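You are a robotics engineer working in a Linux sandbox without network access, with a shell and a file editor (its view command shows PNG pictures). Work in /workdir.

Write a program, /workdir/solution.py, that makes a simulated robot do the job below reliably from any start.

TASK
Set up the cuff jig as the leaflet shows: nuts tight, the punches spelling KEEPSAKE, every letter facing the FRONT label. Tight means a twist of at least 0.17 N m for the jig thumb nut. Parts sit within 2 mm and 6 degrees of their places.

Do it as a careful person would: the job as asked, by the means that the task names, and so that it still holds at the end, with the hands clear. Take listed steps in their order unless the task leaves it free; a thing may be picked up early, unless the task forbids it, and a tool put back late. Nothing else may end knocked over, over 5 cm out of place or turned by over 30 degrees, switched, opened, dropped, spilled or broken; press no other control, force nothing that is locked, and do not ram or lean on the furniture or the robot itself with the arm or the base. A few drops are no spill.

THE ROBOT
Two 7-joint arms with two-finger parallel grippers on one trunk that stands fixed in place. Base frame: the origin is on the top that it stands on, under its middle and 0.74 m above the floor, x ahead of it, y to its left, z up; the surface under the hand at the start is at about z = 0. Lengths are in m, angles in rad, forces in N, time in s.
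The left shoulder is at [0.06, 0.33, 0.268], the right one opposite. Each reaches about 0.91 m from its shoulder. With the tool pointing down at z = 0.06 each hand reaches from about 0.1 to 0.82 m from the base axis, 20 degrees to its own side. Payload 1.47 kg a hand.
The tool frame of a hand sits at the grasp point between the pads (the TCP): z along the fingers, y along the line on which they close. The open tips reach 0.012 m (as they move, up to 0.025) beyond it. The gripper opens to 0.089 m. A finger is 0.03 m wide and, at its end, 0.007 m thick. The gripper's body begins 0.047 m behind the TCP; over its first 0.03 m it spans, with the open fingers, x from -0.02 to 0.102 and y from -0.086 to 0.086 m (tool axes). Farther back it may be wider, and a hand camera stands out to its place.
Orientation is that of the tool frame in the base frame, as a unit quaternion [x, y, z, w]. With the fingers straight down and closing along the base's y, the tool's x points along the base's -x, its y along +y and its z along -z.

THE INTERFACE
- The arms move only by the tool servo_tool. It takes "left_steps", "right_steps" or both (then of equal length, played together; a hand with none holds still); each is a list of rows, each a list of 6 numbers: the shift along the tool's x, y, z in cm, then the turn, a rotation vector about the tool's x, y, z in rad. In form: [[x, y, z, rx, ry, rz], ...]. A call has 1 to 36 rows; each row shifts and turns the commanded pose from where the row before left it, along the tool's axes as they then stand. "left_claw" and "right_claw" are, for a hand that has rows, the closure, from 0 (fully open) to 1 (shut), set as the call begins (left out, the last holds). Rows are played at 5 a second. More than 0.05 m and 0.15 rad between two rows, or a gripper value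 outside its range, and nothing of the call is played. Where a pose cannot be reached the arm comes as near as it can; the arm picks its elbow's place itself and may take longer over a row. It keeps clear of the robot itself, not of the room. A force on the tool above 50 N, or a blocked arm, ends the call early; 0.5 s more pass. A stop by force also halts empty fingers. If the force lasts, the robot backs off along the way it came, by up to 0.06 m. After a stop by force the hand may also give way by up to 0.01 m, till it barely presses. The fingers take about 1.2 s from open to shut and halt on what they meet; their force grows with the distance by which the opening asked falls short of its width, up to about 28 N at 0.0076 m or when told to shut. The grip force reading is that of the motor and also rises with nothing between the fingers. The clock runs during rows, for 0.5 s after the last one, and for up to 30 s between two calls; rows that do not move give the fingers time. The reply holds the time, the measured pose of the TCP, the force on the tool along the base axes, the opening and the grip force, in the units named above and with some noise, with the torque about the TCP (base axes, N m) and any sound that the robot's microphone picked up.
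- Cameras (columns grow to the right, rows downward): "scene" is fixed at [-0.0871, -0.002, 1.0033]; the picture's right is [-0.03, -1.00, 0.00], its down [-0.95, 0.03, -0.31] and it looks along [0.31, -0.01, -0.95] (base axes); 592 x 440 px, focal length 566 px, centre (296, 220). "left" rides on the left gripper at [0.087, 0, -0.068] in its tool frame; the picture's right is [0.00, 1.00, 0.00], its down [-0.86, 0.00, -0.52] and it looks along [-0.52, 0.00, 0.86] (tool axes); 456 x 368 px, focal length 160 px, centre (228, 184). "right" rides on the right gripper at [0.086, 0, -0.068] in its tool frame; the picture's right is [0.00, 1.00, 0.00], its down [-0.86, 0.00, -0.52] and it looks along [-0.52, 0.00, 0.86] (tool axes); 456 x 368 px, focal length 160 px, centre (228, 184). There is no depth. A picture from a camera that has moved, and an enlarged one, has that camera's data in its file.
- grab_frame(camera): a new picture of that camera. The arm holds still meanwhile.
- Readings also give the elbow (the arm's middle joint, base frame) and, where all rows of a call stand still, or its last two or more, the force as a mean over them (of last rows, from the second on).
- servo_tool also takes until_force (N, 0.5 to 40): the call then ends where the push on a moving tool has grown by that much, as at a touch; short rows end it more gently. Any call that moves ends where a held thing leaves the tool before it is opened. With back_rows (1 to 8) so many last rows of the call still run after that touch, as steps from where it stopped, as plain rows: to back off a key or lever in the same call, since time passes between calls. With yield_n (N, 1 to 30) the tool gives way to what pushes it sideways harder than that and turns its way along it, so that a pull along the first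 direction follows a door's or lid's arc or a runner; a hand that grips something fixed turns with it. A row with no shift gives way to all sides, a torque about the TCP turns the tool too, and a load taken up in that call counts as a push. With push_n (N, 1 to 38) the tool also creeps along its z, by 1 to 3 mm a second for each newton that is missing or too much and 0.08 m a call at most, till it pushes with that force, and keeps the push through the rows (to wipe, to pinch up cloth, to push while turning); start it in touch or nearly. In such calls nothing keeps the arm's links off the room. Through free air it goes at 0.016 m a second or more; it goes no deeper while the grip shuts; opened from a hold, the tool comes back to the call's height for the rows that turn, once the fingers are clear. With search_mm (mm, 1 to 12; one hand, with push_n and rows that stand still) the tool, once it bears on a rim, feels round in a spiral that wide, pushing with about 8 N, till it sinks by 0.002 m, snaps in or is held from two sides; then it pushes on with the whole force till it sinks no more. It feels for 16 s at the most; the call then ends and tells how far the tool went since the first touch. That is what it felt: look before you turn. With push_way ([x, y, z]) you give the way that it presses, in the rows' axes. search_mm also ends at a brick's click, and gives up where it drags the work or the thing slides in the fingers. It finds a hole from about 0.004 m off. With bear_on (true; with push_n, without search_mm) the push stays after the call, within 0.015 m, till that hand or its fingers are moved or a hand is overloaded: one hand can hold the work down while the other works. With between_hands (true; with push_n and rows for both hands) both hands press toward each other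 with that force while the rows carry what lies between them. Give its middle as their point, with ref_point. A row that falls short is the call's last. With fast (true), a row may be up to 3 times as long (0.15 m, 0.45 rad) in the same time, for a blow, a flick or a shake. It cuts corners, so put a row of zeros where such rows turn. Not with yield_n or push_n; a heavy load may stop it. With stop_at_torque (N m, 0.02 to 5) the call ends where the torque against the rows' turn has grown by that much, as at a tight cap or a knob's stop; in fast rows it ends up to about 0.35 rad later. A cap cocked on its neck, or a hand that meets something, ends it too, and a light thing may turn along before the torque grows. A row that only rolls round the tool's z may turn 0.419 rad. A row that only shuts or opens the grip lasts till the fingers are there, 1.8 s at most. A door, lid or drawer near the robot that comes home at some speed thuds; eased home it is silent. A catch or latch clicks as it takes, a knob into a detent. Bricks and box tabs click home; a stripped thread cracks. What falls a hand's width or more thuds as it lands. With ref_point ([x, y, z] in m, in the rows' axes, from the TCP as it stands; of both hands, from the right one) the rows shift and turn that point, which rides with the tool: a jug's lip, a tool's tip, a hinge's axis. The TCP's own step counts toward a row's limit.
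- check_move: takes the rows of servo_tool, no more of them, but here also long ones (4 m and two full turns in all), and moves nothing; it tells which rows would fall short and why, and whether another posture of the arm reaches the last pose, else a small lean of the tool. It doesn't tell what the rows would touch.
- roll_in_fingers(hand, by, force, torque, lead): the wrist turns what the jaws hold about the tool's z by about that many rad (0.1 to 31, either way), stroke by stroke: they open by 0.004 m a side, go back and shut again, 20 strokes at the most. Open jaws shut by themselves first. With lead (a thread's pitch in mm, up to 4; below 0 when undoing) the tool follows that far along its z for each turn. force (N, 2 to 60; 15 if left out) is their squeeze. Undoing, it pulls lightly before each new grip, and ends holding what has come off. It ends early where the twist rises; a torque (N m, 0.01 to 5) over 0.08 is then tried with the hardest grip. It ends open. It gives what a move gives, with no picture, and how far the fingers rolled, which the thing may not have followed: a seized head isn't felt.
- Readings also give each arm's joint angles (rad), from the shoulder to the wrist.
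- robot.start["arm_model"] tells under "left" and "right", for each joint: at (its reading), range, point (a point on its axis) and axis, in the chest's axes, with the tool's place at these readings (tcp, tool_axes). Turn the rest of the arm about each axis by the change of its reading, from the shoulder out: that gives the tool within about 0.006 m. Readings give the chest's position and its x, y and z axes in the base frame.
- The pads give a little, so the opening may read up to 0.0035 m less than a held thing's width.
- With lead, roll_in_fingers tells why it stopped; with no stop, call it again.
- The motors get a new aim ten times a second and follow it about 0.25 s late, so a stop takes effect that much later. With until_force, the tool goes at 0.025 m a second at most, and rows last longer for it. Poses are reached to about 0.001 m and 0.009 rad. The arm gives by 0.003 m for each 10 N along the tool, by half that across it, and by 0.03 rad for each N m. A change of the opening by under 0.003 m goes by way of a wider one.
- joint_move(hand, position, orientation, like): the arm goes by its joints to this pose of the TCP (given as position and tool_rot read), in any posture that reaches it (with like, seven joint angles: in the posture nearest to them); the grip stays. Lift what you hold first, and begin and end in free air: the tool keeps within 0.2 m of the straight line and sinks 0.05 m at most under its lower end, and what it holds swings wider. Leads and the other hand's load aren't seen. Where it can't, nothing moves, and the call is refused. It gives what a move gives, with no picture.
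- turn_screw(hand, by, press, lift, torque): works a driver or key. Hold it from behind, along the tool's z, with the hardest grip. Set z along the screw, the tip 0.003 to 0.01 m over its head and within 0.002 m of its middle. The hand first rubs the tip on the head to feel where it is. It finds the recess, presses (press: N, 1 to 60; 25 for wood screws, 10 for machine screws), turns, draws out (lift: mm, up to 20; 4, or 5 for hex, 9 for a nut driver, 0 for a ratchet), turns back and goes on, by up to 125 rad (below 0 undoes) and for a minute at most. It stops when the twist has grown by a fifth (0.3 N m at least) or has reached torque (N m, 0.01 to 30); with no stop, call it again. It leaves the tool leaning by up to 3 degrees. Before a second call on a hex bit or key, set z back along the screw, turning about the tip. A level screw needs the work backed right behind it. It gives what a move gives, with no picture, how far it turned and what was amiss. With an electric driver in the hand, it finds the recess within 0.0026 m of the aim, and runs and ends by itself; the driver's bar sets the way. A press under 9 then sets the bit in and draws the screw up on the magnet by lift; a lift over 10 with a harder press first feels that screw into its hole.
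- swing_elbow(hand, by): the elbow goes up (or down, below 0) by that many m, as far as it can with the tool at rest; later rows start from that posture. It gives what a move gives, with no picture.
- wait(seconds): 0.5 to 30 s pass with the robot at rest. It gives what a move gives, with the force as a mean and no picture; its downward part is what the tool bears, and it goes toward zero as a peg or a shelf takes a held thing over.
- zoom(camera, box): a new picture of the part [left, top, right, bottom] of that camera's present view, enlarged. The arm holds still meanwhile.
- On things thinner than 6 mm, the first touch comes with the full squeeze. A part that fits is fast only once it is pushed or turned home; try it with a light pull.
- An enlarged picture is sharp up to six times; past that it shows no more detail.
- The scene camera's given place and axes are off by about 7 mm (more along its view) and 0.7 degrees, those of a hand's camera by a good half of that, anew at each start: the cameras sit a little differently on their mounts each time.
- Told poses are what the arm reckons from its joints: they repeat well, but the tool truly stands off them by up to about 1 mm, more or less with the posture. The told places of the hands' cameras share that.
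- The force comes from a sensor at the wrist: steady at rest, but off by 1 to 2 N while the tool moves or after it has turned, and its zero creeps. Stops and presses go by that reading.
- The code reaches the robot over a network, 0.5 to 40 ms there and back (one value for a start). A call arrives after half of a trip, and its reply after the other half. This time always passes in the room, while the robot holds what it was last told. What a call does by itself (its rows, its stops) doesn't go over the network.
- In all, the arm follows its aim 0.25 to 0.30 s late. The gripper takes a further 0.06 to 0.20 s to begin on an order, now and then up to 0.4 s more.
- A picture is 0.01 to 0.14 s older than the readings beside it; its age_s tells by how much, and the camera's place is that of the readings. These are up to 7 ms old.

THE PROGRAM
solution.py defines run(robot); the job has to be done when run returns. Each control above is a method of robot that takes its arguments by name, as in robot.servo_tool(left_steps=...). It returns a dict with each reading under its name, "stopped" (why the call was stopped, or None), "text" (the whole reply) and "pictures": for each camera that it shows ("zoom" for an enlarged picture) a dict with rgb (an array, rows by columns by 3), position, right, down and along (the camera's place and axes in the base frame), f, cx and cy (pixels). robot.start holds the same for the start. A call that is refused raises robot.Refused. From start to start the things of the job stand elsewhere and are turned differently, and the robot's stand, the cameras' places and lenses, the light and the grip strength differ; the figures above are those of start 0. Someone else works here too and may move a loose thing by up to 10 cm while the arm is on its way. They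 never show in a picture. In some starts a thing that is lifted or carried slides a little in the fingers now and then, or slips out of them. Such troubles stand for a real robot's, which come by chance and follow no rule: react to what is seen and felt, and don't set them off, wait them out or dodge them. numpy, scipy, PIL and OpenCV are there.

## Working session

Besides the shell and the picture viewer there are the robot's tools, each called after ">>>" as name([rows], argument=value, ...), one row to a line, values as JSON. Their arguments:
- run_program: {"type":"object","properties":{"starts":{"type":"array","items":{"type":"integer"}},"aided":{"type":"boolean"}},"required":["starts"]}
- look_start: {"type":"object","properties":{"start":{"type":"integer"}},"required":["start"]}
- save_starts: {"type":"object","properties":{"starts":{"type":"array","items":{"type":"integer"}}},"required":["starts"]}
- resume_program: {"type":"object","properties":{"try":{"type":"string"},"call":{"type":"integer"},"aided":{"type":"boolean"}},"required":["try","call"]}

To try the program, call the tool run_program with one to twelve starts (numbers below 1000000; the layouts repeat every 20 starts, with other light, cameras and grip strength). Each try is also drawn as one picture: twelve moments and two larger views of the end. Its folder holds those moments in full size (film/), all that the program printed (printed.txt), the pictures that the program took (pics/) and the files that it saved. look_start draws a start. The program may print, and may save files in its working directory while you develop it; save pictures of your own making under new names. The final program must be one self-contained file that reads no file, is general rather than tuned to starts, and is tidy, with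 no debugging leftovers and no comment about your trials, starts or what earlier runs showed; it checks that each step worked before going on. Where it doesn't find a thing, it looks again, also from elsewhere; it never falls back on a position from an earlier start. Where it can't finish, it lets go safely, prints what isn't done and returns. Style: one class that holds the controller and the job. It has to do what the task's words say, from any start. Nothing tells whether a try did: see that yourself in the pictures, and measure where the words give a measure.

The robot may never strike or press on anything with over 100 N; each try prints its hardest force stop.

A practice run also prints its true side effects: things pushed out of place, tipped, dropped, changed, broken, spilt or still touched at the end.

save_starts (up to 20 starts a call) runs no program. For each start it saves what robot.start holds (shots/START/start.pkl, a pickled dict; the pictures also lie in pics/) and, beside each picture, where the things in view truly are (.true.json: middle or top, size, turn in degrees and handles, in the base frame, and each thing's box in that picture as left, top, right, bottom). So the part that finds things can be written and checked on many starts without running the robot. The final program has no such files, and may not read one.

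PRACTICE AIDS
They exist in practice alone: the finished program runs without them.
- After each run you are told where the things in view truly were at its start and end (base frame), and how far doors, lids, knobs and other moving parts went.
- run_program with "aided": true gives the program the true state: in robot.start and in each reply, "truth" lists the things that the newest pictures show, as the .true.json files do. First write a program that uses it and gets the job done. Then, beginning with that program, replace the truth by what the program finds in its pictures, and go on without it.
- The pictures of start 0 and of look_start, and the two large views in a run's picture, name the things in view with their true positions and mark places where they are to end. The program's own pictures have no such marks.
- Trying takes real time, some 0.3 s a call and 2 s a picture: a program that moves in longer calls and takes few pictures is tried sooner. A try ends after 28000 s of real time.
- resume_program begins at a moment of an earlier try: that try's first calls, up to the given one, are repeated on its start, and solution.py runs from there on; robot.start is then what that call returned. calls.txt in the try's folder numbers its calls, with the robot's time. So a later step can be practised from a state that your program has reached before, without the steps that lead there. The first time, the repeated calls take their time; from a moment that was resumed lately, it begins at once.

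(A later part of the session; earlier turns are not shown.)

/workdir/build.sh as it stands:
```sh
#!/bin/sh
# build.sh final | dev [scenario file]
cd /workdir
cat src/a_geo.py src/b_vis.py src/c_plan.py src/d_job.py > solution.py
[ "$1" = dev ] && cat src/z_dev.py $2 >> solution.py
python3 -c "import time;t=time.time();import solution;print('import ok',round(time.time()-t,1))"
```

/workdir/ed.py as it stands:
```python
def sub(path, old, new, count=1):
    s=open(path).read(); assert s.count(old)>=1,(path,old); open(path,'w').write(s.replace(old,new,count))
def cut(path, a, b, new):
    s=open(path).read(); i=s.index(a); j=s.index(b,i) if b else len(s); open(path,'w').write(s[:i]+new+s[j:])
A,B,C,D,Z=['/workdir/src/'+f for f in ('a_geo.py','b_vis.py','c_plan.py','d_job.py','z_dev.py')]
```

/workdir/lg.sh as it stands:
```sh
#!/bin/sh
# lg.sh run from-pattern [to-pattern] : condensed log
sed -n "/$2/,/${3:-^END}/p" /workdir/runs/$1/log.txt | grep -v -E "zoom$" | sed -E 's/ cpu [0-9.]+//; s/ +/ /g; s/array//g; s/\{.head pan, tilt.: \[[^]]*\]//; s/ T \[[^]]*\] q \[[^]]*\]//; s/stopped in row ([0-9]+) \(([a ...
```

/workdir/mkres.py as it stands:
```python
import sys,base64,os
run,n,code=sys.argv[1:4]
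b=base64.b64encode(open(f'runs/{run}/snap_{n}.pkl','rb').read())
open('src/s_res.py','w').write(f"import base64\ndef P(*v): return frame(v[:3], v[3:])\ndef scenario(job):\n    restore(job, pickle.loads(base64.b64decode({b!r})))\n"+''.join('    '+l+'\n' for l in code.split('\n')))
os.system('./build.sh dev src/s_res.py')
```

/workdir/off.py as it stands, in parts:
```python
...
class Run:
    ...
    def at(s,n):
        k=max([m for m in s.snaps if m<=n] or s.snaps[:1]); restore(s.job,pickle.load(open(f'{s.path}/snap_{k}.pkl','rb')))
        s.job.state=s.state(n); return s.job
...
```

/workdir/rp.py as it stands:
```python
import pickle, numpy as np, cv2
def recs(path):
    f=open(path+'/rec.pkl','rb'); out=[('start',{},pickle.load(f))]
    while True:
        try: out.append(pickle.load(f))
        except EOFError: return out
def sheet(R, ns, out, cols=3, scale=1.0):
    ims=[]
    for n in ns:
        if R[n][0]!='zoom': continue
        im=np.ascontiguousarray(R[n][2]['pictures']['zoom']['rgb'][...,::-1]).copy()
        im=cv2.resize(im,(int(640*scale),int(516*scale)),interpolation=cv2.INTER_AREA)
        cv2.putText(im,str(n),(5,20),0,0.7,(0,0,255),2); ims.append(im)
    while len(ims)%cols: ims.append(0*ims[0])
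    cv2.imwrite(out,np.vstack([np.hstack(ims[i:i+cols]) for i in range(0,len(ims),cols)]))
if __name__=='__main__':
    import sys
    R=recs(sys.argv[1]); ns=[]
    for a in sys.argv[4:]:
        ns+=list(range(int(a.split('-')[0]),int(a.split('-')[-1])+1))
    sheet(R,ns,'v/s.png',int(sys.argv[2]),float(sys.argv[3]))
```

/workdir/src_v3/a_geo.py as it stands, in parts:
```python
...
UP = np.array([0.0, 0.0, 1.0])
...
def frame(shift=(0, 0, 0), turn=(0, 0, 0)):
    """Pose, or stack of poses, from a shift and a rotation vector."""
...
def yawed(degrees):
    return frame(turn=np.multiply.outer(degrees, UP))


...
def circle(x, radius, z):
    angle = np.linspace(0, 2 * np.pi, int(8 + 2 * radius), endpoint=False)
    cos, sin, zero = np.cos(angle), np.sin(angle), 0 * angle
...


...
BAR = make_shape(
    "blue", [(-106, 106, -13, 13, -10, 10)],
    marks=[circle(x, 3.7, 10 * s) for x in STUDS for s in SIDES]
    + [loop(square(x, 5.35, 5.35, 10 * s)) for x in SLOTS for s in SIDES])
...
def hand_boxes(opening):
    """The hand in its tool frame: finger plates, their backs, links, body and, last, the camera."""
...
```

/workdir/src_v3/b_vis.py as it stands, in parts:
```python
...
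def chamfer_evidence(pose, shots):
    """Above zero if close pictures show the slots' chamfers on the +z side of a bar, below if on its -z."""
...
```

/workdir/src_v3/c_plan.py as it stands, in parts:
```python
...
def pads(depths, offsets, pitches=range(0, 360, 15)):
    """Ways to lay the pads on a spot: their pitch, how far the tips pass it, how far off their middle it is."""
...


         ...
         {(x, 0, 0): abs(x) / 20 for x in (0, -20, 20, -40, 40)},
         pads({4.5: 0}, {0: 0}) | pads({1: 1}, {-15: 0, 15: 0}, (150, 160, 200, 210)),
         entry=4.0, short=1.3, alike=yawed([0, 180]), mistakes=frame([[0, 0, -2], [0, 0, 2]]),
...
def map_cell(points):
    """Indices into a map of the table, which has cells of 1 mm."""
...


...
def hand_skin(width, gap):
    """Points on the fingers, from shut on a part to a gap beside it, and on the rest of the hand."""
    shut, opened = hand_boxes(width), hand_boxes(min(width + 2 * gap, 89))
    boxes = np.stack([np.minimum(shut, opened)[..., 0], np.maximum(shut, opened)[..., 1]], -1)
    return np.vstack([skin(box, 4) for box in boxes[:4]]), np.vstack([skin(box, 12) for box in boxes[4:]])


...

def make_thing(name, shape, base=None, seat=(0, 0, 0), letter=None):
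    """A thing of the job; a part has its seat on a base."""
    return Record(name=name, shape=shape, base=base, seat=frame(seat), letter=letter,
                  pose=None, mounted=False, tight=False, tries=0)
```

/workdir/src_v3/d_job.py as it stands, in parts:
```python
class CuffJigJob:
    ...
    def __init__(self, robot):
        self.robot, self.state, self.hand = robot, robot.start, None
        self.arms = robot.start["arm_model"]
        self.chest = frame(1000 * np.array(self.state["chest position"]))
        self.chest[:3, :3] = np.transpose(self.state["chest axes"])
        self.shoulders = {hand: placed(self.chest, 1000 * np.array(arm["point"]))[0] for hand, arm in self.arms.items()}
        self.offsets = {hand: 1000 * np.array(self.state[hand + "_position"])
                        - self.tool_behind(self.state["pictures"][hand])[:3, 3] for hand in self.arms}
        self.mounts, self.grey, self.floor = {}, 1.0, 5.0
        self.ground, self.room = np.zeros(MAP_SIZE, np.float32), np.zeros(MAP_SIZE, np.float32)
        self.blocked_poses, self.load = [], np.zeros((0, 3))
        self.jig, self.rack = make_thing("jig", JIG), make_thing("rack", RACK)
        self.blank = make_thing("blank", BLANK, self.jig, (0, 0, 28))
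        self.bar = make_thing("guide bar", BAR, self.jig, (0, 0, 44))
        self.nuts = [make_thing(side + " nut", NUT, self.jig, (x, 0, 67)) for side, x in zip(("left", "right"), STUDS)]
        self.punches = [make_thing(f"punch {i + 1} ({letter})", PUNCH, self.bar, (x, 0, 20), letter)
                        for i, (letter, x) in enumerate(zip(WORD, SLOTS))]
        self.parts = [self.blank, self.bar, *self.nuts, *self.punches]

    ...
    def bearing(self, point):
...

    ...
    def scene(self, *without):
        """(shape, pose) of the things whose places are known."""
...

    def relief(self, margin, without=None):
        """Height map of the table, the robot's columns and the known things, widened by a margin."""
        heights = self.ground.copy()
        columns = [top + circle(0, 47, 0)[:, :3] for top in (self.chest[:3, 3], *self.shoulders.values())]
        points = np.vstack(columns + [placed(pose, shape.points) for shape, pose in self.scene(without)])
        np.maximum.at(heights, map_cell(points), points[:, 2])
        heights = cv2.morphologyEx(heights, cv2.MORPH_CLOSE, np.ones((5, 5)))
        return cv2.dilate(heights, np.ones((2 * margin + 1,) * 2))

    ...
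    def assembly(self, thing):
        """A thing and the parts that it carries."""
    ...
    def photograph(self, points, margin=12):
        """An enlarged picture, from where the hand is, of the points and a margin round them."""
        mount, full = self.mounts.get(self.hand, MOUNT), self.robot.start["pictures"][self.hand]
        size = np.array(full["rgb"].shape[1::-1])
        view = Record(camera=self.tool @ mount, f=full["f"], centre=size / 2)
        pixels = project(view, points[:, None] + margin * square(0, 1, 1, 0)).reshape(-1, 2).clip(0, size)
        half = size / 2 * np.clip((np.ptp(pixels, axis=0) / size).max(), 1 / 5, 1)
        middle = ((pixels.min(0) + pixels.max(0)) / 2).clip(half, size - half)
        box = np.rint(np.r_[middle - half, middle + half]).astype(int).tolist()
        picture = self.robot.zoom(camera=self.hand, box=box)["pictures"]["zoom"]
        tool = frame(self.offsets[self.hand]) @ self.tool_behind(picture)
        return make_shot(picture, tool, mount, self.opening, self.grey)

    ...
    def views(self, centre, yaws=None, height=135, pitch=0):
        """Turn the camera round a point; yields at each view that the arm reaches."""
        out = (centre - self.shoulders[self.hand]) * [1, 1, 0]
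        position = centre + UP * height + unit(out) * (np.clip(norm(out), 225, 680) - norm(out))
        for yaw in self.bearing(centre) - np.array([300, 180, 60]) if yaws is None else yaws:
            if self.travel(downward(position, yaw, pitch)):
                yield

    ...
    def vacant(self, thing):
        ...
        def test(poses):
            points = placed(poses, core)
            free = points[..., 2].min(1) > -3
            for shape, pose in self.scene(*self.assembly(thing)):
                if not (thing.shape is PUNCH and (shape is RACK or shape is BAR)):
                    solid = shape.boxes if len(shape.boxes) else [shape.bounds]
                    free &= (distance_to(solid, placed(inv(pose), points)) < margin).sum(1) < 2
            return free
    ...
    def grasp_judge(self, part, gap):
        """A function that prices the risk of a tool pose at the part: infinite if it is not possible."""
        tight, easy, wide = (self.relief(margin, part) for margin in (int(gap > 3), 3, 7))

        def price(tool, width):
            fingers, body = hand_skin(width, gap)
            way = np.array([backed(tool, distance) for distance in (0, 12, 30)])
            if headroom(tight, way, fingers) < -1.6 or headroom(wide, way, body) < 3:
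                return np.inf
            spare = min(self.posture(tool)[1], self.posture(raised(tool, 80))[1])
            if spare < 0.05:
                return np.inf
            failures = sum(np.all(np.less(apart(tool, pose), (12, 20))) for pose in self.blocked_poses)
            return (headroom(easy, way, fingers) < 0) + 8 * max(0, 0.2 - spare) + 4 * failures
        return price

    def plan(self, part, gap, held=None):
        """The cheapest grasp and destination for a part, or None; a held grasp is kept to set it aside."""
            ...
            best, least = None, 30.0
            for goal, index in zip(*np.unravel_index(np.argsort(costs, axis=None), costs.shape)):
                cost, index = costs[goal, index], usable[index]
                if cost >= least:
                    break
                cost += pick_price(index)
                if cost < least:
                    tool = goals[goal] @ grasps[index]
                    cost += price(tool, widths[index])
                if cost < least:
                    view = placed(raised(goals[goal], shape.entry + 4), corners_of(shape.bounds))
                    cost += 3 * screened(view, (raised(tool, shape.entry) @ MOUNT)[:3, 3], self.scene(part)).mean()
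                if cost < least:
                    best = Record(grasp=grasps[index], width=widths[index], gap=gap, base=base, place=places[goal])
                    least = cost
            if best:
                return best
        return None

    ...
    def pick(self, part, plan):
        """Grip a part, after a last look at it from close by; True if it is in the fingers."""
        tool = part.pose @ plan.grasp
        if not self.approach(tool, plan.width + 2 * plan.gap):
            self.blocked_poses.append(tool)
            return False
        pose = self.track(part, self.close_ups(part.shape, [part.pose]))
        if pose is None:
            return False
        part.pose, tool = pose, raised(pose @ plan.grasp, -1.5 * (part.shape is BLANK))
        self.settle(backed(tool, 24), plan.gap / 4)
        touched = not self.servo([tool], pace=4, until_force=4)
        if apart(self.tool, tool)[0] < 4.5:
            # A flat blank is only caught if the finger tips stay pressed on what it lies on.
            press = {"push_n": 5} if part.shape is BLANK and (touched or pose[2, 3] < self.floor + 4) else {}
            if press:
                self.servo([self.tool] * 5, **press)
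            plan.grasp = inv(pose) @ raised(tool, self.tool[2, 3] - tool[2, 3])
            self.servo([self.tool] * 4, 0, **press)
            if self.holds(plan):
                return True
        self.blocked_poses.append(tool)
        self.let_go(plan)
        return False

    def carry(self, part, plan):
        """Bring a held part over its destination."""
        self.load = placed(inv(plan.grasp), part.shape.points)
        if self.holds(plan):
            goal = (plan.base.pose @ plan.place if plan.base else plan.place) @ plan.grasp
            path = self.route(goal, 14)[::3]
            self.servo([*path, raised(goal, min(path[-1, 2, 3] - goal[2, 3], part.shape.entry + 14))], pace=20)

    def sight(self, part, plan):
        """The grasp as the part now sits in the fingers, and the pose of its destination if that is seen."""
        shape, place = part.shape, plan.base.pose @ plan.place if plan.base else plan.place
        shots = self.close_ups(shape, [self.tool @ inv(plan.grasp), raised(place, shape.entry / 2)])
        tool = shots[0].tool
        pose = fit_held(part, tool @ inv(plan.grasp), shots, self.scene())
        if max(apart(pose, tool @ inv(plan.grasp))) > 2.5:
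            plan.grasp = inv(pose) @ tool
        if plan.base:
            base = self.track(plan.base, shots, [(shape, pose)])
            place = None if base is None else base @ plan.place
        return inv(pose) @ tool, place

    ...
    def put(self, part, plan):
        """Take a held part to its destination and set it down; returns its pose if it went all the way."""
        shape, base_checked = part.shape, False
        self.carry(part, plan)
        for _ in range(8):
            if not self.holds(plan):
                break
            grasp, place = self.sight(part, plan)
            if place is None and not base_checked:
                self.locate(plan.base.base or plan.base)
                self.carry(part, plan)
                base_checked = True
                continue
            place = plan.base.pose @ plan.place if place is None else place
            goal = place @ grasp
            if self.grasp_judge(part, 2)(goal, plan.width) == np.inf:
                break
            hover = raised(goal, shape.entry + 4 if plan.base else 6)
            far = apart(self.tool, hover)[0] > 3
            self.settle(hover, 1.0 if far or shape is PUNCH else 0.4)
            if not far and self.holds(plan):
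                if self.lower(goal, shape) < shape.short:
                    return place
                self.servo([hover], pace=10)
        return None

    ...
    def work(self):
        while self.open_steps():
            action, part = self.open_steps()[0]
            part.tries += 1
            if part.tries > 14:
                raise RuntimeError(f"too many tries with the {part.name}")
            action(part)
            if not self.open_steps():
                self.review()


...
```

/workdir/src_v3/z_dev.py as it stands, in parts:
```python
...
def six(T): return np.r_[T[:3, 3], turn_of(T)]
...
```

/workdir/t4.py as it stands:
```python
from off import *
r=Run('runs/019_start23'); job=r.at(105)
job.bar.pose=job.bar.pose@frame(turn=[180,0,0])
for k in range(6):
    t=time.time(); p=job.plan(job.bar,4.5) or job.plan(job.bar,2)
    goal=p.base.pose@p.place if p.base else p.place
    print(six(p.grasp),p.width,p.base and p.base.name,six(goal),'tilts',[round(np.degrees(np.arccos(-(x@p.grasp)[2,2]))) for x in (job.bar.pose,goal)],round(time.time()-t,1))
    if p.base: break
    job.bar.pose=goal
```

```bash
cd /workdir && python3 rp.py runs/019_start30 3 1 556-570 && ./lg.sh 019_start30 '>> mount punch 8' | cut -c1-260 | head -40; ls runs/019_start30/snap*
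```

```text
>> mount punch 8 (E) call 533
 plan punch 8 (E) -> ('grasp', ([ 10. , 0. , 39.8, 0. , 180. , 0. ]), 'guide bar', ([49., 0., 20., 0., 0., 0.])) 
 . 534 servo r t 1215.9 [ 200.2 -165.3 163.3 89.4 0.4 0.1] w 19.3 F [-0.3, -0.2, 0.1] 
 . 535 joint r t 1219.8 [199.7 137.3 162.4 -89.4 0.2 0.1] w 19.3 F [0.1, -0.3, 0.2] 
 . 536 servo r t 1220.5 [199.8 137. 162.4 -89.4 0.2 0.1] w 19.3 F [0.0, 0.2, 0.2] 
 . 537 servo r t 1221.7 [199.7 138. 119.1 -89.5 0.2 0.1] w 19.3 F [0.2, 0.5, -0.1] 
 track punch 8 (E) -> [199.7 147.3 47.1 0.5 0.2 -89. ] [0.95] ERR [-0.3 0.3 0.1] tilt 0/0.5
 . 539 servo r t 1222.5 [199.4 136.4 110.6 -88.9 0.2 0.1] w 19.3 F [0.4, 0.0, -0.1] 
 settle -> None [-0.3 -0.7 -0.3 -0.2 0.1 0.1]
 . 540 servo r t 1224.3 [200.2 137. 87.1 -88.9 0.4 0.6] w 19.3 F [-0.2, -0.1, -0.3] 
 . 541 servo r t 1226.0 [200.1 137. 87.1 -88.9 0.6 0.4] w 10.1 F [-0.3, 0.2, -0.1] 
 pick punch 8 (E) -> True 
 . 542 servo r t 1227.2 [200.3 137.3 115.1 -88.9 0.5 0.5] w 10.1 F [0.0, 0.4, -0.2] 
 . 543 servo r t 1229.4 [210.6 109.5 197.3 -89.5 0.3 0.8] w 0.0 F [0.3, 0.0, 0.0] stopped in row 9 (right hand): the held thing left the tool; the commanded pose is now the measured one 
 carry punch 8 (E) -> None 
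 put punch 8 (E) -> None 
 . 544 servo r t 1230.5 [209.8 109.9 197.3 -89.5 0.3 0.8] w 18.8 F [0.1, -0.1, 0.0] 
 . 545 servo r t 1231.7 [209.1 109.6 232.7 -89.5 0.2 0.9] w 18.8 F [0.0, 0.1, 0.4] 
 seated punch 8 (E) -> False [-288.3 9.1 -43.3 0.8 0.4 1. ]
 . 546 servo r t 1233.5 [209.3 109.6 232.7 -89.5 0.3 0.8] w 88.8 F [0.0, 0.1, -0.2] 
>> locate punch 8 (E) call 546
 . 547 joint r t 1237.0 [211.3 119.7 163.1 131.5 0. 0.1] w 88.8 F [0.6, 0.6, 0.1] 
 . 549 joint r t 1240.1 [ 211.3 120. 162.8 -108.6 0. 0.2] w 88.8 F [0.2, 0.5, -0.4] 
 . 551 joint r t 1243.2 [211.3 120.2 162.9 11.5 0.1 0.1] w 88.8 F [-1.9, -0.7, -0.6] 
 recognise punch 8 (E) -> None [None, None, None, None, None, None, 0.77, 0.77, 0.77, 0.7, 0.69, 0.7, 0.7, 0.7] 
 . 553 joint r t 1251.8 [212.1 38. 188.1 90.2 -0.2 -0. ] w 88.8 F [-0.2, 0.0, 0.0] 
 . 555 joint r t 1256.0 [212.6 108.2 188.2 -90. -0.1 0.2] w 88.8 F [0.0, 0.0, 0.1] 
 recognise punch 8 (E) -> None [0.34, 0.34, 0.34, 0.34, 0.34, 0.34, 0.34, 0.34, 0.34] 
 . 557 joint r t 1260.3 [211.5 119.7 163.5 131.3 0. 0.1] w 88.8 F [0.6, 0.3, 0.2] 
 . 559 joint r t 1263.4 [ 211.1 119.8 162.6 -108.6 0.1 0.2] w 88.8 F [0.1, 0.4, 0.1] 
 . 561 joint r t 1266.6 [211.6 119.9 162.9 11.4 0.2 -0.1] w 88.8 F [-2.2, -0.6, -0.5] 
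 . 563 servo r t 1270.0 [210.8 119.5 310. 11.4 0.2 -0.1] w 88.8 F [-1.7, -1.0, -0.4] 
 564 joint_move REFUSED it found no way there; nothing moved [0.09, 0.229, 0.31]
 565 joint_move REFUSED it found no way there; nothing moved [0.09, 0.229, 0.252]
 566 joint_move REFUSED it found no way there; nothing moved [0.09, 0.229, 0.31]
 . 567 joint r t 1271.6 [ 340.1 -110.5 343.5 -2. 20. 0.1] w 88.8 F [-1.4, -0.6, 0.0] 
 . 569 joint r t 1276.3 [ 340. -109.8 343.2 178.2 19.9 0.1] w 88.8 F [0.6, 0.2, -0.1] 
 . 571 joint r t 1279.9 [ 488.1 -255. 282.7 69.6 0.1 0.2] w 88.8 F [-0.1, -0.1, -0.1] 
 . 573 servo r t 1280.7 [ 487.7 -255.4 289.2 69.6 -0.1 0.1] w 88.8 F [-0.4, -0.1, -0.2] 
 . 574 joint r t 1283.8 [ 487.8 -255.3 289.7 -170. -0. 0.1] w 88.8 F [0.9, 0.3, 0.1] 
runs/019_start30/snap_113.pkl
runs/019_start30/snap_129.pkl
runs/019_start30/snap_156.pkl
runs/019_start30/snap_184.pkl
runs/019_start30/snap_215.pkl
runs/019_start30/snap_228.pkl
runs/019_start30/snap_262.pkl
runs/019_start30/snap_289.pkl
runs/019_start30/snap_315.pkl
runs/019_start30/snap_354.pkl
runs/019_start30/snap_397.pkl
runs/019_start30/snap_422.pkl
runs/019_start30/snap_439.pkl
runs/019_start30/snap_463.pkl
runs/019_start30/snap_480.pkl
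runs/019_start30/snap_497.pkl
runs/019_start30/snap_515.pkl
runs/019_start30/snap_533.pkl
runs/019_start30/snap_71.pkl
runs/019_start30/snap_97.pkl
```

View /workdir/v/s.png

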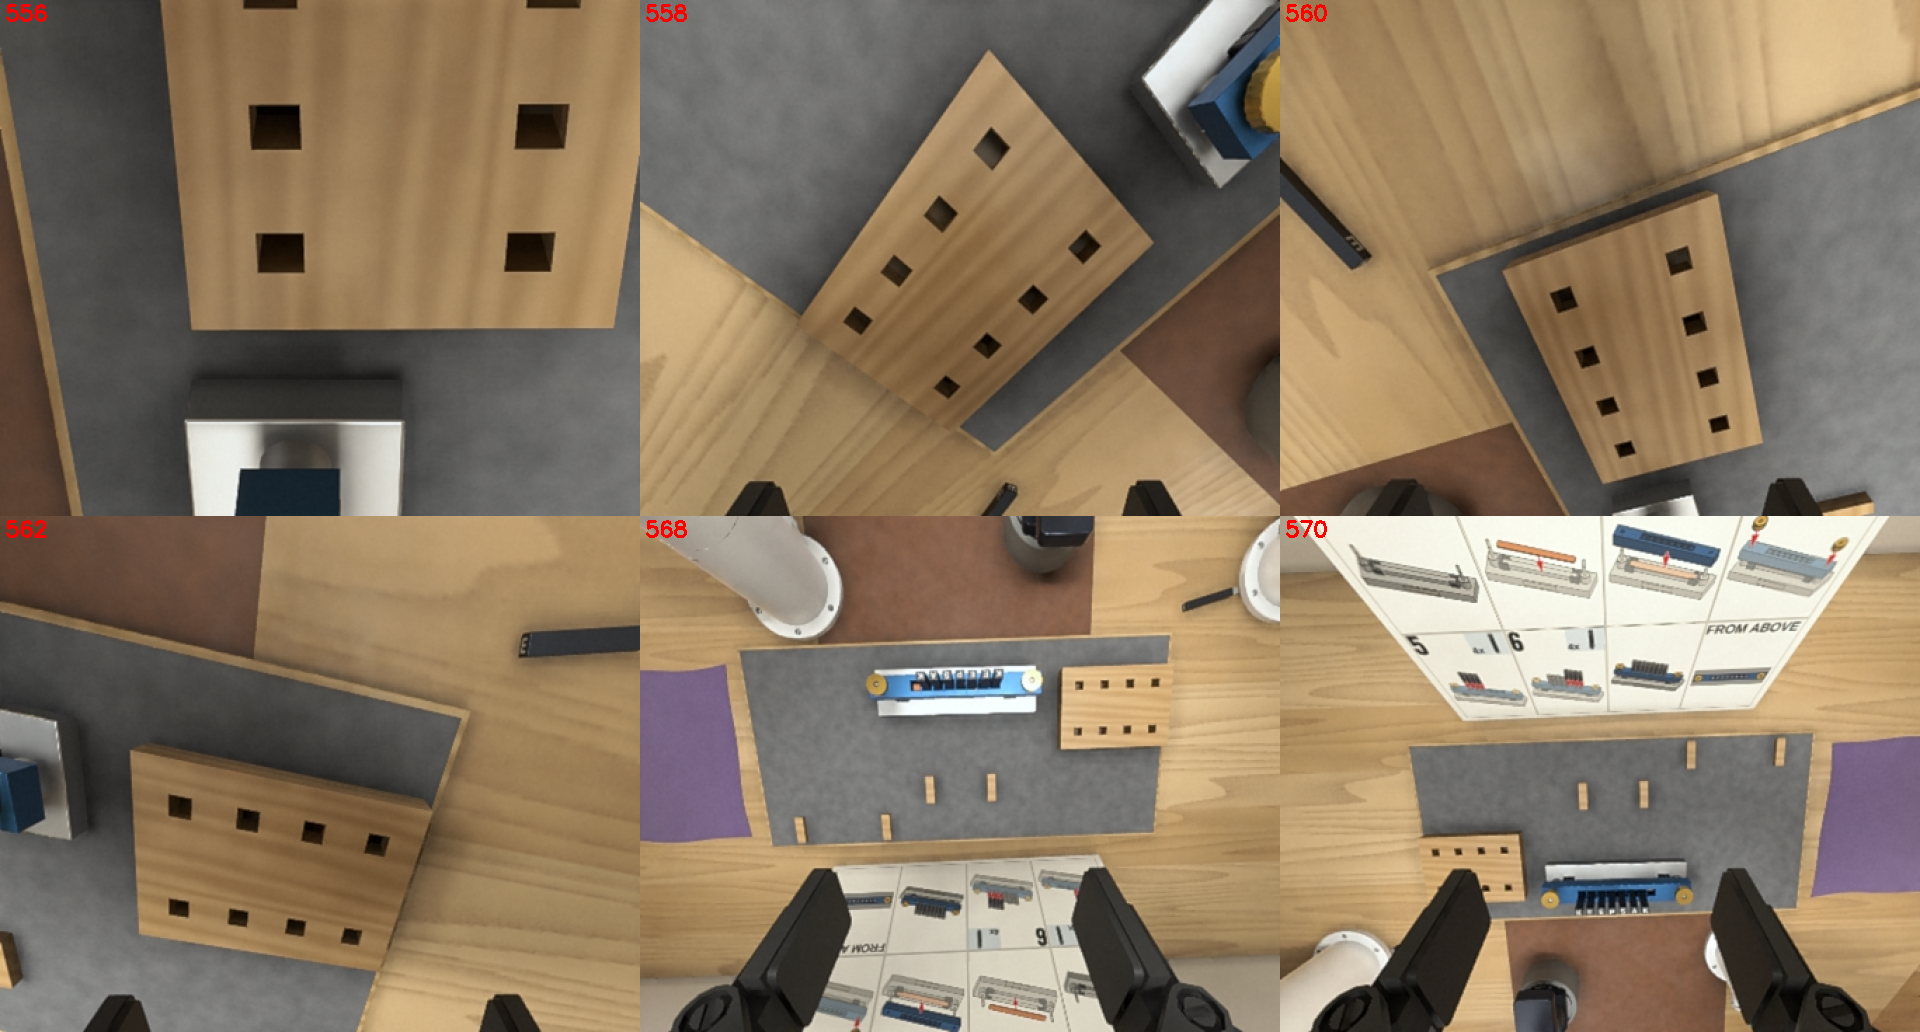

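```bash
cd /workdir && python3 - <<'E'
from ed import *
# 1 bar side check at the pick
sub(D,'''        if pose is None:
            return False
        part.pose, tool = pose,''','''        if pose is None:
            return False
        if part.shape is BAR and chamfer_evidence(pose, [self.photograph(pose[None, :3, 3], 20)]) < -20:
            part.pose = pose @ frame(turn=[180, 0, 0])
            return False
        part.pose, tool = pose,''')
sub(D,"(np.ptp(pixels, axis=0) / size).max(), 1 / 5, 1)","(np.ptp(pixels, axis=0) / size).max(), 1 / 6, 1)")
# 2 vacant
sub(D,"""            free = points[..., 2].min(1) > -3
            for shape, pose in self.scene(*self.assembly(thing)):
""","""            free = (points[..., 2] > (self.ground[map_cell(points)] - 40).clip(-3)).all(1)
            for shape, pose in self.scene(thing) if thing.base else self.scene(thing, *self.parts):
""")
# 3 blank grasp
sub(C,'''from shut on a part to a gap beside it, and on the rest of the hand."""
    shut, opened = hand_boxes(width), hand_boxes''','''from nearly shut on a part to a gap beside it, and on the rest of the hand."""
    shut, opened = hand_boxes(width + min(2 * gap, 3)), hand_boxes''')
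sub(C,"pads({4.5: 0}, {0: 0}) | pads({1: 1}, {-15: 0, 15: 0}","pads({7: 0, 4.5: 0.3}, {0: 0}) | pads({1: 3}, {-15: 0, 15: 0}")
# stance look-ahead
sub(D,"""                    cost += price(tool, widths[index])
                if cost < least:
                    view""","""                    cost += price(tool, widths[index])
                if cost < least and not base:
                    # A part that is set down to be regrasped needs room for a hand that leans the other way.
                    middle = frame(goals[goal, :3, 3])
                    cost += min(price(middle @ yawed(180) @ inv(middle) @ tool, widths[index]), 5)
                if cost < least:
                    view""")
sub(D,"part.tries > 14","part.tries > 20")
E
python3 t4.py; cat > t5.py <<'E'
from off import *
for path in sorted(glob.glob('runs/019_*')+glob.glob('runs/016_*')):
    r=Run(path); job=r.at(r.snaps[0]); p=job.plan(job.blank,4.5)
    print(path,six(job.blank.pose),p and six(p.grasp),p and p.base and p.base.name)
E
python3 t5.py; ./lg.sh 019_start43 '>> mount blank call 112' '>> mount guide' | cut -c1-200 | head -30
```

```text
[ 93.9    0.   -24.08   0.   -30.     0.  ] 26.0 None [ 316.   -298.    114.24   69.28  -69.28   69.28] tilts [30, 60] 0.1
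[   5.13    0.     19.13   -0.   -165.     -0.  ] 26.0 jig [ 199.73 -120.13   52.24    0.     -0.     90.12] tilts [75, 15] 0.5
runs/016_start23 [121.78  -7.15   4.11  -0.09  -0.09 -89.91] None None
runs/016_start24 [ 335.13 -120.04   21.1    -0.1    -0.1   -90.04] [ -0.     0.    17.95   0.   180.     0.  ] jig
runs/016_start26 [ 335.13 -119.56   21.17   -0.     -0.    -89.99] [   0.     -0.     17.95 -180.      0.      0.  ] jig
runs/016_start27 [ 334.96 -119.78   20.8    -0.01   -0.01  -89.97] [ -0.     0.    17.95   0.   180.     0.  ] jig
runs/016_start29 [ 334.8  -119.84   21.16   -0.15   -0.15  -89.94] [   0.     -0.     17.95 -180.      0.      0.  ] jig
runs/016_start34 [ 335.35 -120.03   20.54   -0.     -0.    -89.89] [ -0.     0.    17.95   0.   180.     0.  ] jig
runs/016_start36 [ 335.23 -119.91   20.34   -0.08   -0.08  -89.94] [ -0.     0.    17.95   0.   180.     0.  ] jig
runs/016_start38 [ 335.5  -119.37   20.68    0.08    0.08  -89.92] [ -0.     0.    17.95   0.   180.     0.  ] jig
runs/019_start23 [ 334.86 -120.04   21.07   -0.07   -0.07  -89.94] [ -0.     0.    17.95   0.   180.     0.  ] jig
runs/019_start30 [ 334.81 -120.34   20.9    -0.08   -0.08  -90.  ] [ -0.     0.    17.95   0.   180.     0.  ] jig
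runs/019_start35 [ 334.91 -120.15   20.02   -0.13   -0.13  -89.96] [ -0.     0.    17.95   0.   180.     0.  ] jig
runs/019_start37 [ 334.66 -119.44   21.27   -0.03   -0.03  -89.88] [ -0.     0.    17.95   0.   180.     0.  ] jig
runs/019_start39 [ 335.38 -119.61   20.93    0.1     0.1   -89.98] [   0.     -0.     17.95 -180.      0.      0.  ] jig
runs/019_start42 [ 335.22 -120.09   20.58   -0.04   -0.04  -90.02] [ -0.     0.    17.95   0.   180.     0.  ] jig
runs/019_start43 [ 334.79 -119.36   20.56   -0.07   -0.07  -89.93] [ -0.     0.    17.95   0.   180.     0.  ] jig
runs/019_start45 [335.16 -69.88  20.44  -0.16  -0.16 -89.84] [ -0.     0.    17.95   0.   180.     0.  ] jig
runs/019_start48 [ 384.73 -119.86   20.8    -0.05   -0.05  -89.93] [ -0.     0.    17.95   0.   180.     0.  ] jig
runs/019_start51 [435.12 -69.85  20.71   0.07   0.07 -89.92] [ -0.     0.    17.95   0.   180.     0.  ] jig
>> mount blank call 112
 plan blank -> ('grasp', ([ -5.9, 0. , 27.6, -177.3, 0. , 31.3]), 'jig', ([ 0., 0., 28., 0., 0., 180.])) 
 . 113 joint r t 226.1 [ 315. -289.9 116.7 89.5 -20.1 0. ] w 88.8 F [0.0, 0.4, -0.1] 
 . 114 servo r t 227.9 [ 314.9 -289.7 116.6 89.8 -20.1 0.1] w 25.2 F [-0.1, 0.1, 0.0] 
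 . 115 servo r t 229.1 [ 314.7 -290.1 67.9 89.9 -20. -0.1] w 25.2 F [-0.3, 0.3, -0.4] 
 track blank -> [ 315. -295.4 8.5 -0. -0. -90.2] [0.9] ERR [-0. 0.6 -0.5] tilt 0/0.0
 . 118 servo r t 229.9 [ 315.5 -289. 59.9 90. -20. -0.2] w 25.2 F [0.2, 0.3, 0.3] 
 . 119 servo r t 230.7 [ 315.1 -289. 58.5 89.9 -19.9 -0.2] w 25.2 F [0.0, 0.3, -0.1] 
 settle -> None [ 0.1 0.4 -0.1 -0.1 -0.1 0.1]
 . 120 servo r t 232.7 [ 315. -289.7 36.8 89.1 -19.7 0.6] w 25.2 F [-0.9, 0.2, 1.2] TOUCH 6
 . 121 servo r t 234.3 [ 315.5 -289.6 36.2 89.2 -19.6 0.4] w 25.2 F [-1.1, -1.0, 3.1] 
 . 122 servo r t 236.2 [ 316.6 -289.6 36.6 89.2 -19.6 0.1] w 16.0 F [1.0, -1.1, 4.5] 
 pick blank -> True 
 . 123 servo r t 237.0 [ 314. -289.3 41.8 89.2 -19.8 0.6] w 16.0 F [0.2, 0.0, -0.7] 
 . 124 servo r t 244.8 [ 203. -129.6 123.4 -95.5 -19.3 0.2] w 16.0 F [0.2, -0.2, -0.9] 
 . 125 servo r t 246.2 [ 200. -125.5 81.4 -89.8 -20.2 0.3] w 16.0 F [0.1, 0.0, -0.6] 
 carry blank -> None 
 track jig -> [ 199.4 -119.9 7.4 -0. -0. -89.9] [0.85] ERR [-0.6 0.1 -1.1] tilt 0/0.0
 sight blank -> [2] slid [-0.1 -0. -0.1 -0. -0.2 -0.3] ERR [ 0.1 -0.8 -0.2] tilt 1/0.4
 . 128 servo r t 247.9 [ 199.6 -125.9 71.5 -90.4 -19.5 0.1] w 16.0 F [0.1, -0.2, -0.3] 
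 settle -> None [ 0.2 -0.1 0.5 0.4 -0.1 -0.1]
 track jig -> [ 199.5 -120. 7.6 -0. -0. -89.9] [0.83] ERR [-0.5 0. -0.9] tilt 0/0.0
 sight blank -> [2] slid [ 0.2 -0. -0.3 -0. -0.1 -0.3] ERR [-0.3 -0.5 0. ] tilt 0/0.4
 . 131 servo r t 249.6 [ 199.5 -126.2 71. -90.2 -20. -0.2] w 16.0 F [0.4, -0.2, -0.3] 
 settle -> None [ 0.1 -0. -0.1 -0.1 0.3 -0.1]
 . 132 servo r t 251.8 [ 199.5 -126.2 63.5 -90.2 -20. -0.2] w 16.0 F [0.1, 0.2, 0.6] TOUCH 8
 lower [ 199.4 -126.2 63.1 116.7 116.2 -20.4] -> 0.40715024390394206 
 put blank -> [ 199.5 -120. 35.6 -0. 0. 90.1] 
 . 133 servo r t 252.8 [ 199.4 -126.3 63.4 -90.2 -20. -0.2] w 24.4 F [-0.1, 0.5, 0.0] 
 . 134 servo r t 253.9 [ 199. -126.4 98.8 -90.2 -19.9 -0.1] w 24.4 F [-0.2, 0.4, 0.3] 
```

```bash
cd /workdir && python3 - <<'E'
from ed import *
sub(C,'''def make_thing(''','''def target(plan):
    """Where a plan takes its part."""
    return plan.base.pose @ plan.place if plan.base else plan.place


def make_thing(''')
sub(D,"goal = (plan.base.pose @ plan.place if plan.base else plan.place) @ plan.grasp","goal = target(plan) @ plan.grasp")
sub(D,"shape, place = part.shape, plan.base.pose @ plan.place if plan.base else plan.place","shape, place = part.shape, target(plan)")
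sub(D,"""            place = plan.base.pose @ plan.place if place is None else place
            goal = place @ grasp
            if self.grasp_judge(part, 2)(goal, plan.width) == np.inf:
                break
""","""            if self.grasp_judge(part, 2)(target(plan) @ plan.grasp, plan.width) == np.inf:
                break
            place = target(plan) if place is None else place
            goal = place @ grasp
""")
E
python3 mkres.py 019_start30 533 'job.state=job.robot.start
for yaw in (0,90,180,270):
  for lean in (0,20):
    for d in (190,160,140,120,100):
      u=unit(np.array([30.,-102,0])); p=np.array([60,330,28.])+u*d
      g=frame(p,lean*np.cross(UP,u))@downward([0,0,0],yaw-73)
      s=inv(job.tool)@g
      o=job.robot.r.check_move(right_steps=[np.r_[s[:3,3]/10,np.radians(turn_of(s))].tolist()])
      log(yaw,lean,d,round(job.posture(g)[1],2),o["text"][:400].replace("\n"," "))
log({k:v for k,v in o.items() if k!="truth"})'
```

```text
import ok 0.5
```

>>> resume_program(try="019_start30", call=561, aided=true)

```text
start 30: the program ran to its end; ended at 1267 s after 42 calls; force stops 0; side effects: none; picture: runs/020_start30/film.png
truly, at the start (base frame, m): copper cuff blank middle [0.335, -0.12, 0.021], turned -90.0 degrees; blue guide bar middle [0.359, -0.371, 0.023], turned 79.0 degrees; cuff punch middle [0.26, 0.113, 0.047], turned -90.0 degrees; cuff punch middle [0.2, 0.147, 0.047], turned -90.0 degrees; cuff punch middle [0.26, 0.045, 0.047], turned -90.0 degrees; cuff punch middle [0.2, 0.079, 0.047], turned -90.0 degrees; cuff punch middle [0.26, 0.147, 0.047], turned -90.0 degrees; cuff punch middle [0.2, 0.113, 0.047], turned -90.0 degrees; cuff punch middle [0.2, 0.045, 0.047], turned -90.0 degrees; cuff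 punch middle [0.26, 0.079, 0.047], turned -90.0 degrees; jig thumb nut middle [0.235, -0.29, 0.015], turned -90.0 degrees; jig thumb nut middle [0.223, -0.368, 0.015], turned -51.0 degrees; cuff jig leaflet middle [0.548, -0.116, 0.133], turned -90.0 degrees; grey work board middle [0.275, -0.12, 0.015], turned -90.0 degrees; cuff jig middle [0.2, -0.12, 0.042], turned -90.0 degrees
truly, at the end (base frame, m): blue guide bar middle [0.2, -0.12, 0.052], turned 90.0 degrees; cuff punch middle [0.2, -0.155, 0.072], turned -90.0 degrees; cuff punch middle [0.09, 0.228, 0.005], turned 178.0 degrees; cuff punch middle [0.201, -0.085, 0.072], turned -90.0 degrees; cuff punch middle [0.2, -0.112, 0.072], turned -90.0 degrees; cuff punch middle [0.2, -0.126, 0.072], turned -90.0 degrees; cuff punch middle [0.2, -0.141, 0.072], turned -91.0 degrees; cuff punch middle [0.2, -0.07, 0.072], turned -90.0 degrees; cuff punch middle [0.201, -0.099, 0.072], turned -91.0 degrees; jig thumb nut middle [0.201, -0.028, 0.069], turned 143.0 degrees; jig thumb nut middle [0.2, -0.212, 0.069], turned -30.0 degrees; grey work board middle [0.275, -0.12, 0.015], turned -90.0 degrees; cuff jig middle [0.201, -0.12, 0.042], turned -91.0 degrees; cuff jig leaflet middle [0.548, -0.116, 0.133], turned -90.0 degrees
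```

```bash
cd /workdir && cut -c1-330 runs/020_start30/log.txt | sed -E 's/Nothing was moved//; s/ +/ /g' | head -50
```

```text
0 0 190 0.47 every row is in reach
0 0 160 0.51 right hand would fall short: row 1 (row 1: the arm would meet the robot's body; short by 0.022 m and 0.175 rad; no clear posture reaches the last pose from here; it does with the tool turned by [0.122, 0.227, 0.0] rad about the base axes)
0 0 140 0.54 right hand would fall short: row 1 (row 1: the arm would meet the robot's body; short by 0.05 m and 0.384 rad; no clear posture reaches the last pose from here; it does with the tool turned by [0.244, 0.471, 0.0] rad about the base axes)
0 0 120 0.58 right hand would fall short: row 1 (row 1: the arm would meet the robot's body; short by 0.07 m and 0.506 rad; no clear posture reaches the last pose from here; it does with the tool turned by [0.506, 0.157, 0.0] rad about the base axes)
0 0 100 0.61 right hand would fall short: row 1 (row 1: the arm would meet the robot's body; short by 0.087 m and 0.593 rad; no clear posture reaches the last pose from here)
0 20 190 0.05 every row is in reach
0 20 160 0.06 every row is in reach
0 20 140 0.07 every row is in reach
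0 20 120 0.09 right hand would fall short: row 1 (row 1: the arm would meet the robot's body; short by 0.031 m and 0.227 rad; no clear posture reaches the last pose from here; it does with the tool turned by [0.122, 0.227, 0.07] rad about the base axes)
0 20 100 0.11 right hand would fall short: row 1 (row 1: the arm would meet the robot's body; short by 0.061 m and 0.436 rad; no clear posture reaches the last pose from here; it does with the tool turned by [0.244, 0.436, 0.122] rad about the base axes)
90 0 190 0.47 every row is in reach
90 0 160 0.51 every row is in reach
90 0 140 0.54 right hand would fall short: row 1 (row 1: the arm would meet the robot's body; short by 0.018 m and 0.017 rad; no clear posture reaches the last pose from here; it does with the tool turned by [0.122, 0.227, 0.0] rad about the base axes)
90 0 120 0.58 right hand would fall short: row 1 (row 1: the arm would meet the robot's body; short by 0.047 m and 0.017 rad; no clear posture reaches the last pose from here)
90 0 100 0.61 right hand would fall short: row 1 (row 1: the arm would meet the robot's body; short by 0.071 m and 0.035 rad; no clear posture reaches the last pose from here)
90 20 190 0.05 every row is in reach
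90 20 160 0.06 every row is in reach
90 20 140 0.07 every row is in reach
90 20 120 0.09 right hand would fall short: row 1 (row 1: the arm would meet the robot's body; short by 0.015 m and 0.035 rad; no clear posture reaches the last pose from here; it does with the tool turned by [0.506, 0.157, 0.0] rad about the base axes)
90 20 100 0.11 right hand would fall short: row 1 (row 1: the arm would meet the robot's body; short by 0.046 m and 0.07 rad; no clear posture reaches the last pose from here)
180 0 190 0.12 every row is in reach
180 0 160 0.1 every row is in reach
180 0 140 0.08 every row is in reach
180 0 120 0.07 right hand would fall short: row 1 (row 1: the arm would meet the other arm; short by 0.005 m and 0.052 rad; no clear posture reaches the last pose from here; it does with the tool turned by [-0.07, 0.244, 0.0] rad about the base axes)
180 0 100 0.06 right hand would fall short: row 1 (row 1: the arm would meet the other arm; short by 0.029 m and 0.227 rad; no clear posture reaches the last pose from here; it does with the tool turned by [0.244, 0.07, 0.0] rad about the base axes)
180 20 190 0.05 every row is in reach
180 20 160 0.06 every row is in reach
180 20 140 0.07 every row is in reach
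180 20 120 0.09 every row is in reach
180 20 100 0.11 every row is in reach
270 0 190 0.47 every row is in reach
270 0 160 0.51 every row is in reach
270 0 140 0.54 right hand would fall short: row 1 (row 1: the arm would meet the robot's body; short by 0.015 m and 0.227 rad; no clear posture reaches the last pose from here; it does with the tool turned by [0.244, 0.07, 0.0] rad about the base axes)
270 0 120 0.58 right hand would fall short: row 1 (row 1: the arm would meet the robot's body; short by 0.033 m and 0.489 rad; no clear posture reaches the last pose from here)
270 0 100 0.61 right hand would fall short: row 1 (row 1: the arm would meet the robot's body; short by 0.047 m and 0.646 rad; no clear posture reaches the last pose from here)
270 20 190 0.05 every row is in reach
270 20 160 0.06 every row is in reach
270 20 140 0.07 every row is in reach
270 20 120 0.09 right hand would fall short: row 1 (row 1: the arm would meet the robot's body; short by 0.011 m and 0.175 rad; no clear posture reaches the last pose from here; it does with the tool turned by [0.506, 0.157, 0.0] rad about the base axes)
270 20 100 0.11 right hand would fall short: row 1 (row 1: the arm would meet the robot's body; short by 0.036 m and 0.506 rad; no clear posture reaches the last pose from here)
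{'stopped': None, 'text': "right hand would fall short: row 1 (row 1: the arm would meet the robot's body; short by 0.036 m and 0.506 rad; no clear posture reaches the last pose from here)", 'right hand would fall short': "row 1 (row 1: the arm would meet the robot's body; short by 0.036 m and 0.506 rad; no clear posture reaches
END 1266.6 [('punch 8 (E)', False)] [np.True_, np.True_]
```

```bash
cd /workdir && python3 - <<'E'
from ed import *
sub(D,'''        self.offsets = {hand''','''        self.columns = np.array([self.chest[:3, 3], *self.shoulders.values()])
        self.offsets = {hand''')
sub(D,"def relief(self, margin, without=None):","def relief(self, margin, without=None, column_radius=47):")
sub(D,"columns = [top + circle(0, 47, 0)[:, :3] for top in (self.chest[:3, 3], *self.shoulders.values())]","columns = [top + circle(0, column_radius, 0)[:, :3] for top in self.columns]")
sub(D,"tight, easy, wide = (self.relief(margin, part) for margin in (int(gap > 3), 3, 7))","tight, easy, wide = self.relief(int(gap > 3), part), self.relief(3, part), self.relief(7, part, 76)")
cut(D,'''        """Turn the camera round a point; yields''','''        for yaw in self.bearing(centre) - np.array([300''','''        """Turn the camera round a point, or the nearest one with room for that; yields at each view."""
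        spots = centre + UP * height + np.mgrid[-300:301:10, -300:301:10, :1].reshape(3, -1).T
        reach = norm((spots - self.shoulders[self.hand])[:, :2], axis=1)
        room = norm((spots[:, None] - self.columns)[..., :2], axis=2).min(1)
        position = spots[np.argmin(norm((spots - centre)[:, :2], axis=1) + 999 * ((room < 222) | (reach > 680)))]
''')
sub(D,"for yaw in self.bearing(centre) - np.array([300, 180, 60]) if yaws is None else yaws:","for yaw in self.bearing(position) - np.array([300, 180, 60]) if yaws is None else yaws:")
E
python3 mkres.py 019_start30 533 'job.state=job.robot.start
job.punches[7].pose=P(211,120,28,0,0,-90)
job.locate(job.punches[7])
job.work()
job.withdraw()'
```

```text
import ok 2.3
```

>>> resume_program(try="019_start30", call=561, aided=true)

```text
start 30: the program ran to its end; ended at 1481 s after 109 calls; force stops 0; side effects: none; picture: runs/021_start30/film.png
truly, at the start (base frame, m): copper cuff blank middle [0.335, -0.12, 0.021], turned -90.0 degrees; blue guide bar middle [0.359, -0.371, 0.023], turned 79.0 degrees; cuff punch middle [0.26, 0.113, 0.047], turned -90.0 degrees; cuff punch middle [0.2, 0.147, 0.047], turned -90.0 degrees; cuff punch middle [0.26, 0.045, 0.047], turned -90.0 degrees; cuff punch middle [0.2, 0.079, 0.047], turned -90.0 degrees; cuff punch middle [0.26, 0.147, 0.047], turned -90.0 degrees; cuff punch middle [0.2, 0.113, 0.047], turned -90.0 degrees; cuff punch middle [0.2, 0.045, 0.047], turned -90.0 degrees; cuff punch middle [0.26, 0.079, 0.047], turned -90.0 degrees; jig thumb nut middle [0.235, -0.29, 0.015], turned -90.0 degrees; jig thumb nut middle [0.223, -0.368, 0.015], turned -51.0 degrees; cuff jig leaflet middle [0.548, -0.116, 0.133], turned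 -90.0 degrees; grey work board middle [0.275, -0.12, 0.015], turned -90.0 degrees; cuff jig middle [0.2, -0.12, 0.042], turned -90.0 degrees
truly, at the end (base frame, m): blue guide bar middle [0.2, -0.12, 0.052], turned 90.0 degrees; cuff punch middle [0.2, -0.155, 0.072], turned -90.0 degrees; cuff punch middle [0.2, -0.168, 0.072], turned -90.0 degrees; cuff punch middle [0.201, -0.085, 0.072], turned -90.0 degrees; cuff punch middle [0.2, -0.112, 0.072], turned -90.0 degrees; cuff punch middle [0.2, -0.126, 0.072], turned -90.0 degrees; cuff punch middle [0.2, -0.141, 0.072], turned -91.0 degrees; cuff punch middle [0.2, -0.07, 0.072], turned -90.0 degrees; cuff punch middle [0.201, -0.099, 0.072], turned -91.0 degrees; jig thumb nut middle [0.201, -0.028, 0.069], turned 143.0 degrees; jig thumb nut middle [0.2, -0.212, 0.069], turned -30.0 degrees; cuff jig middle [0.201, -0.12, 0.042], turned -91.0 degrees; grey work board middle [0.275, -0.12, 0.015], turned -90.0 degrees; cuff jig leaflet middle [0.548, -0.116, 0.133], turned -90.0 degrees
```

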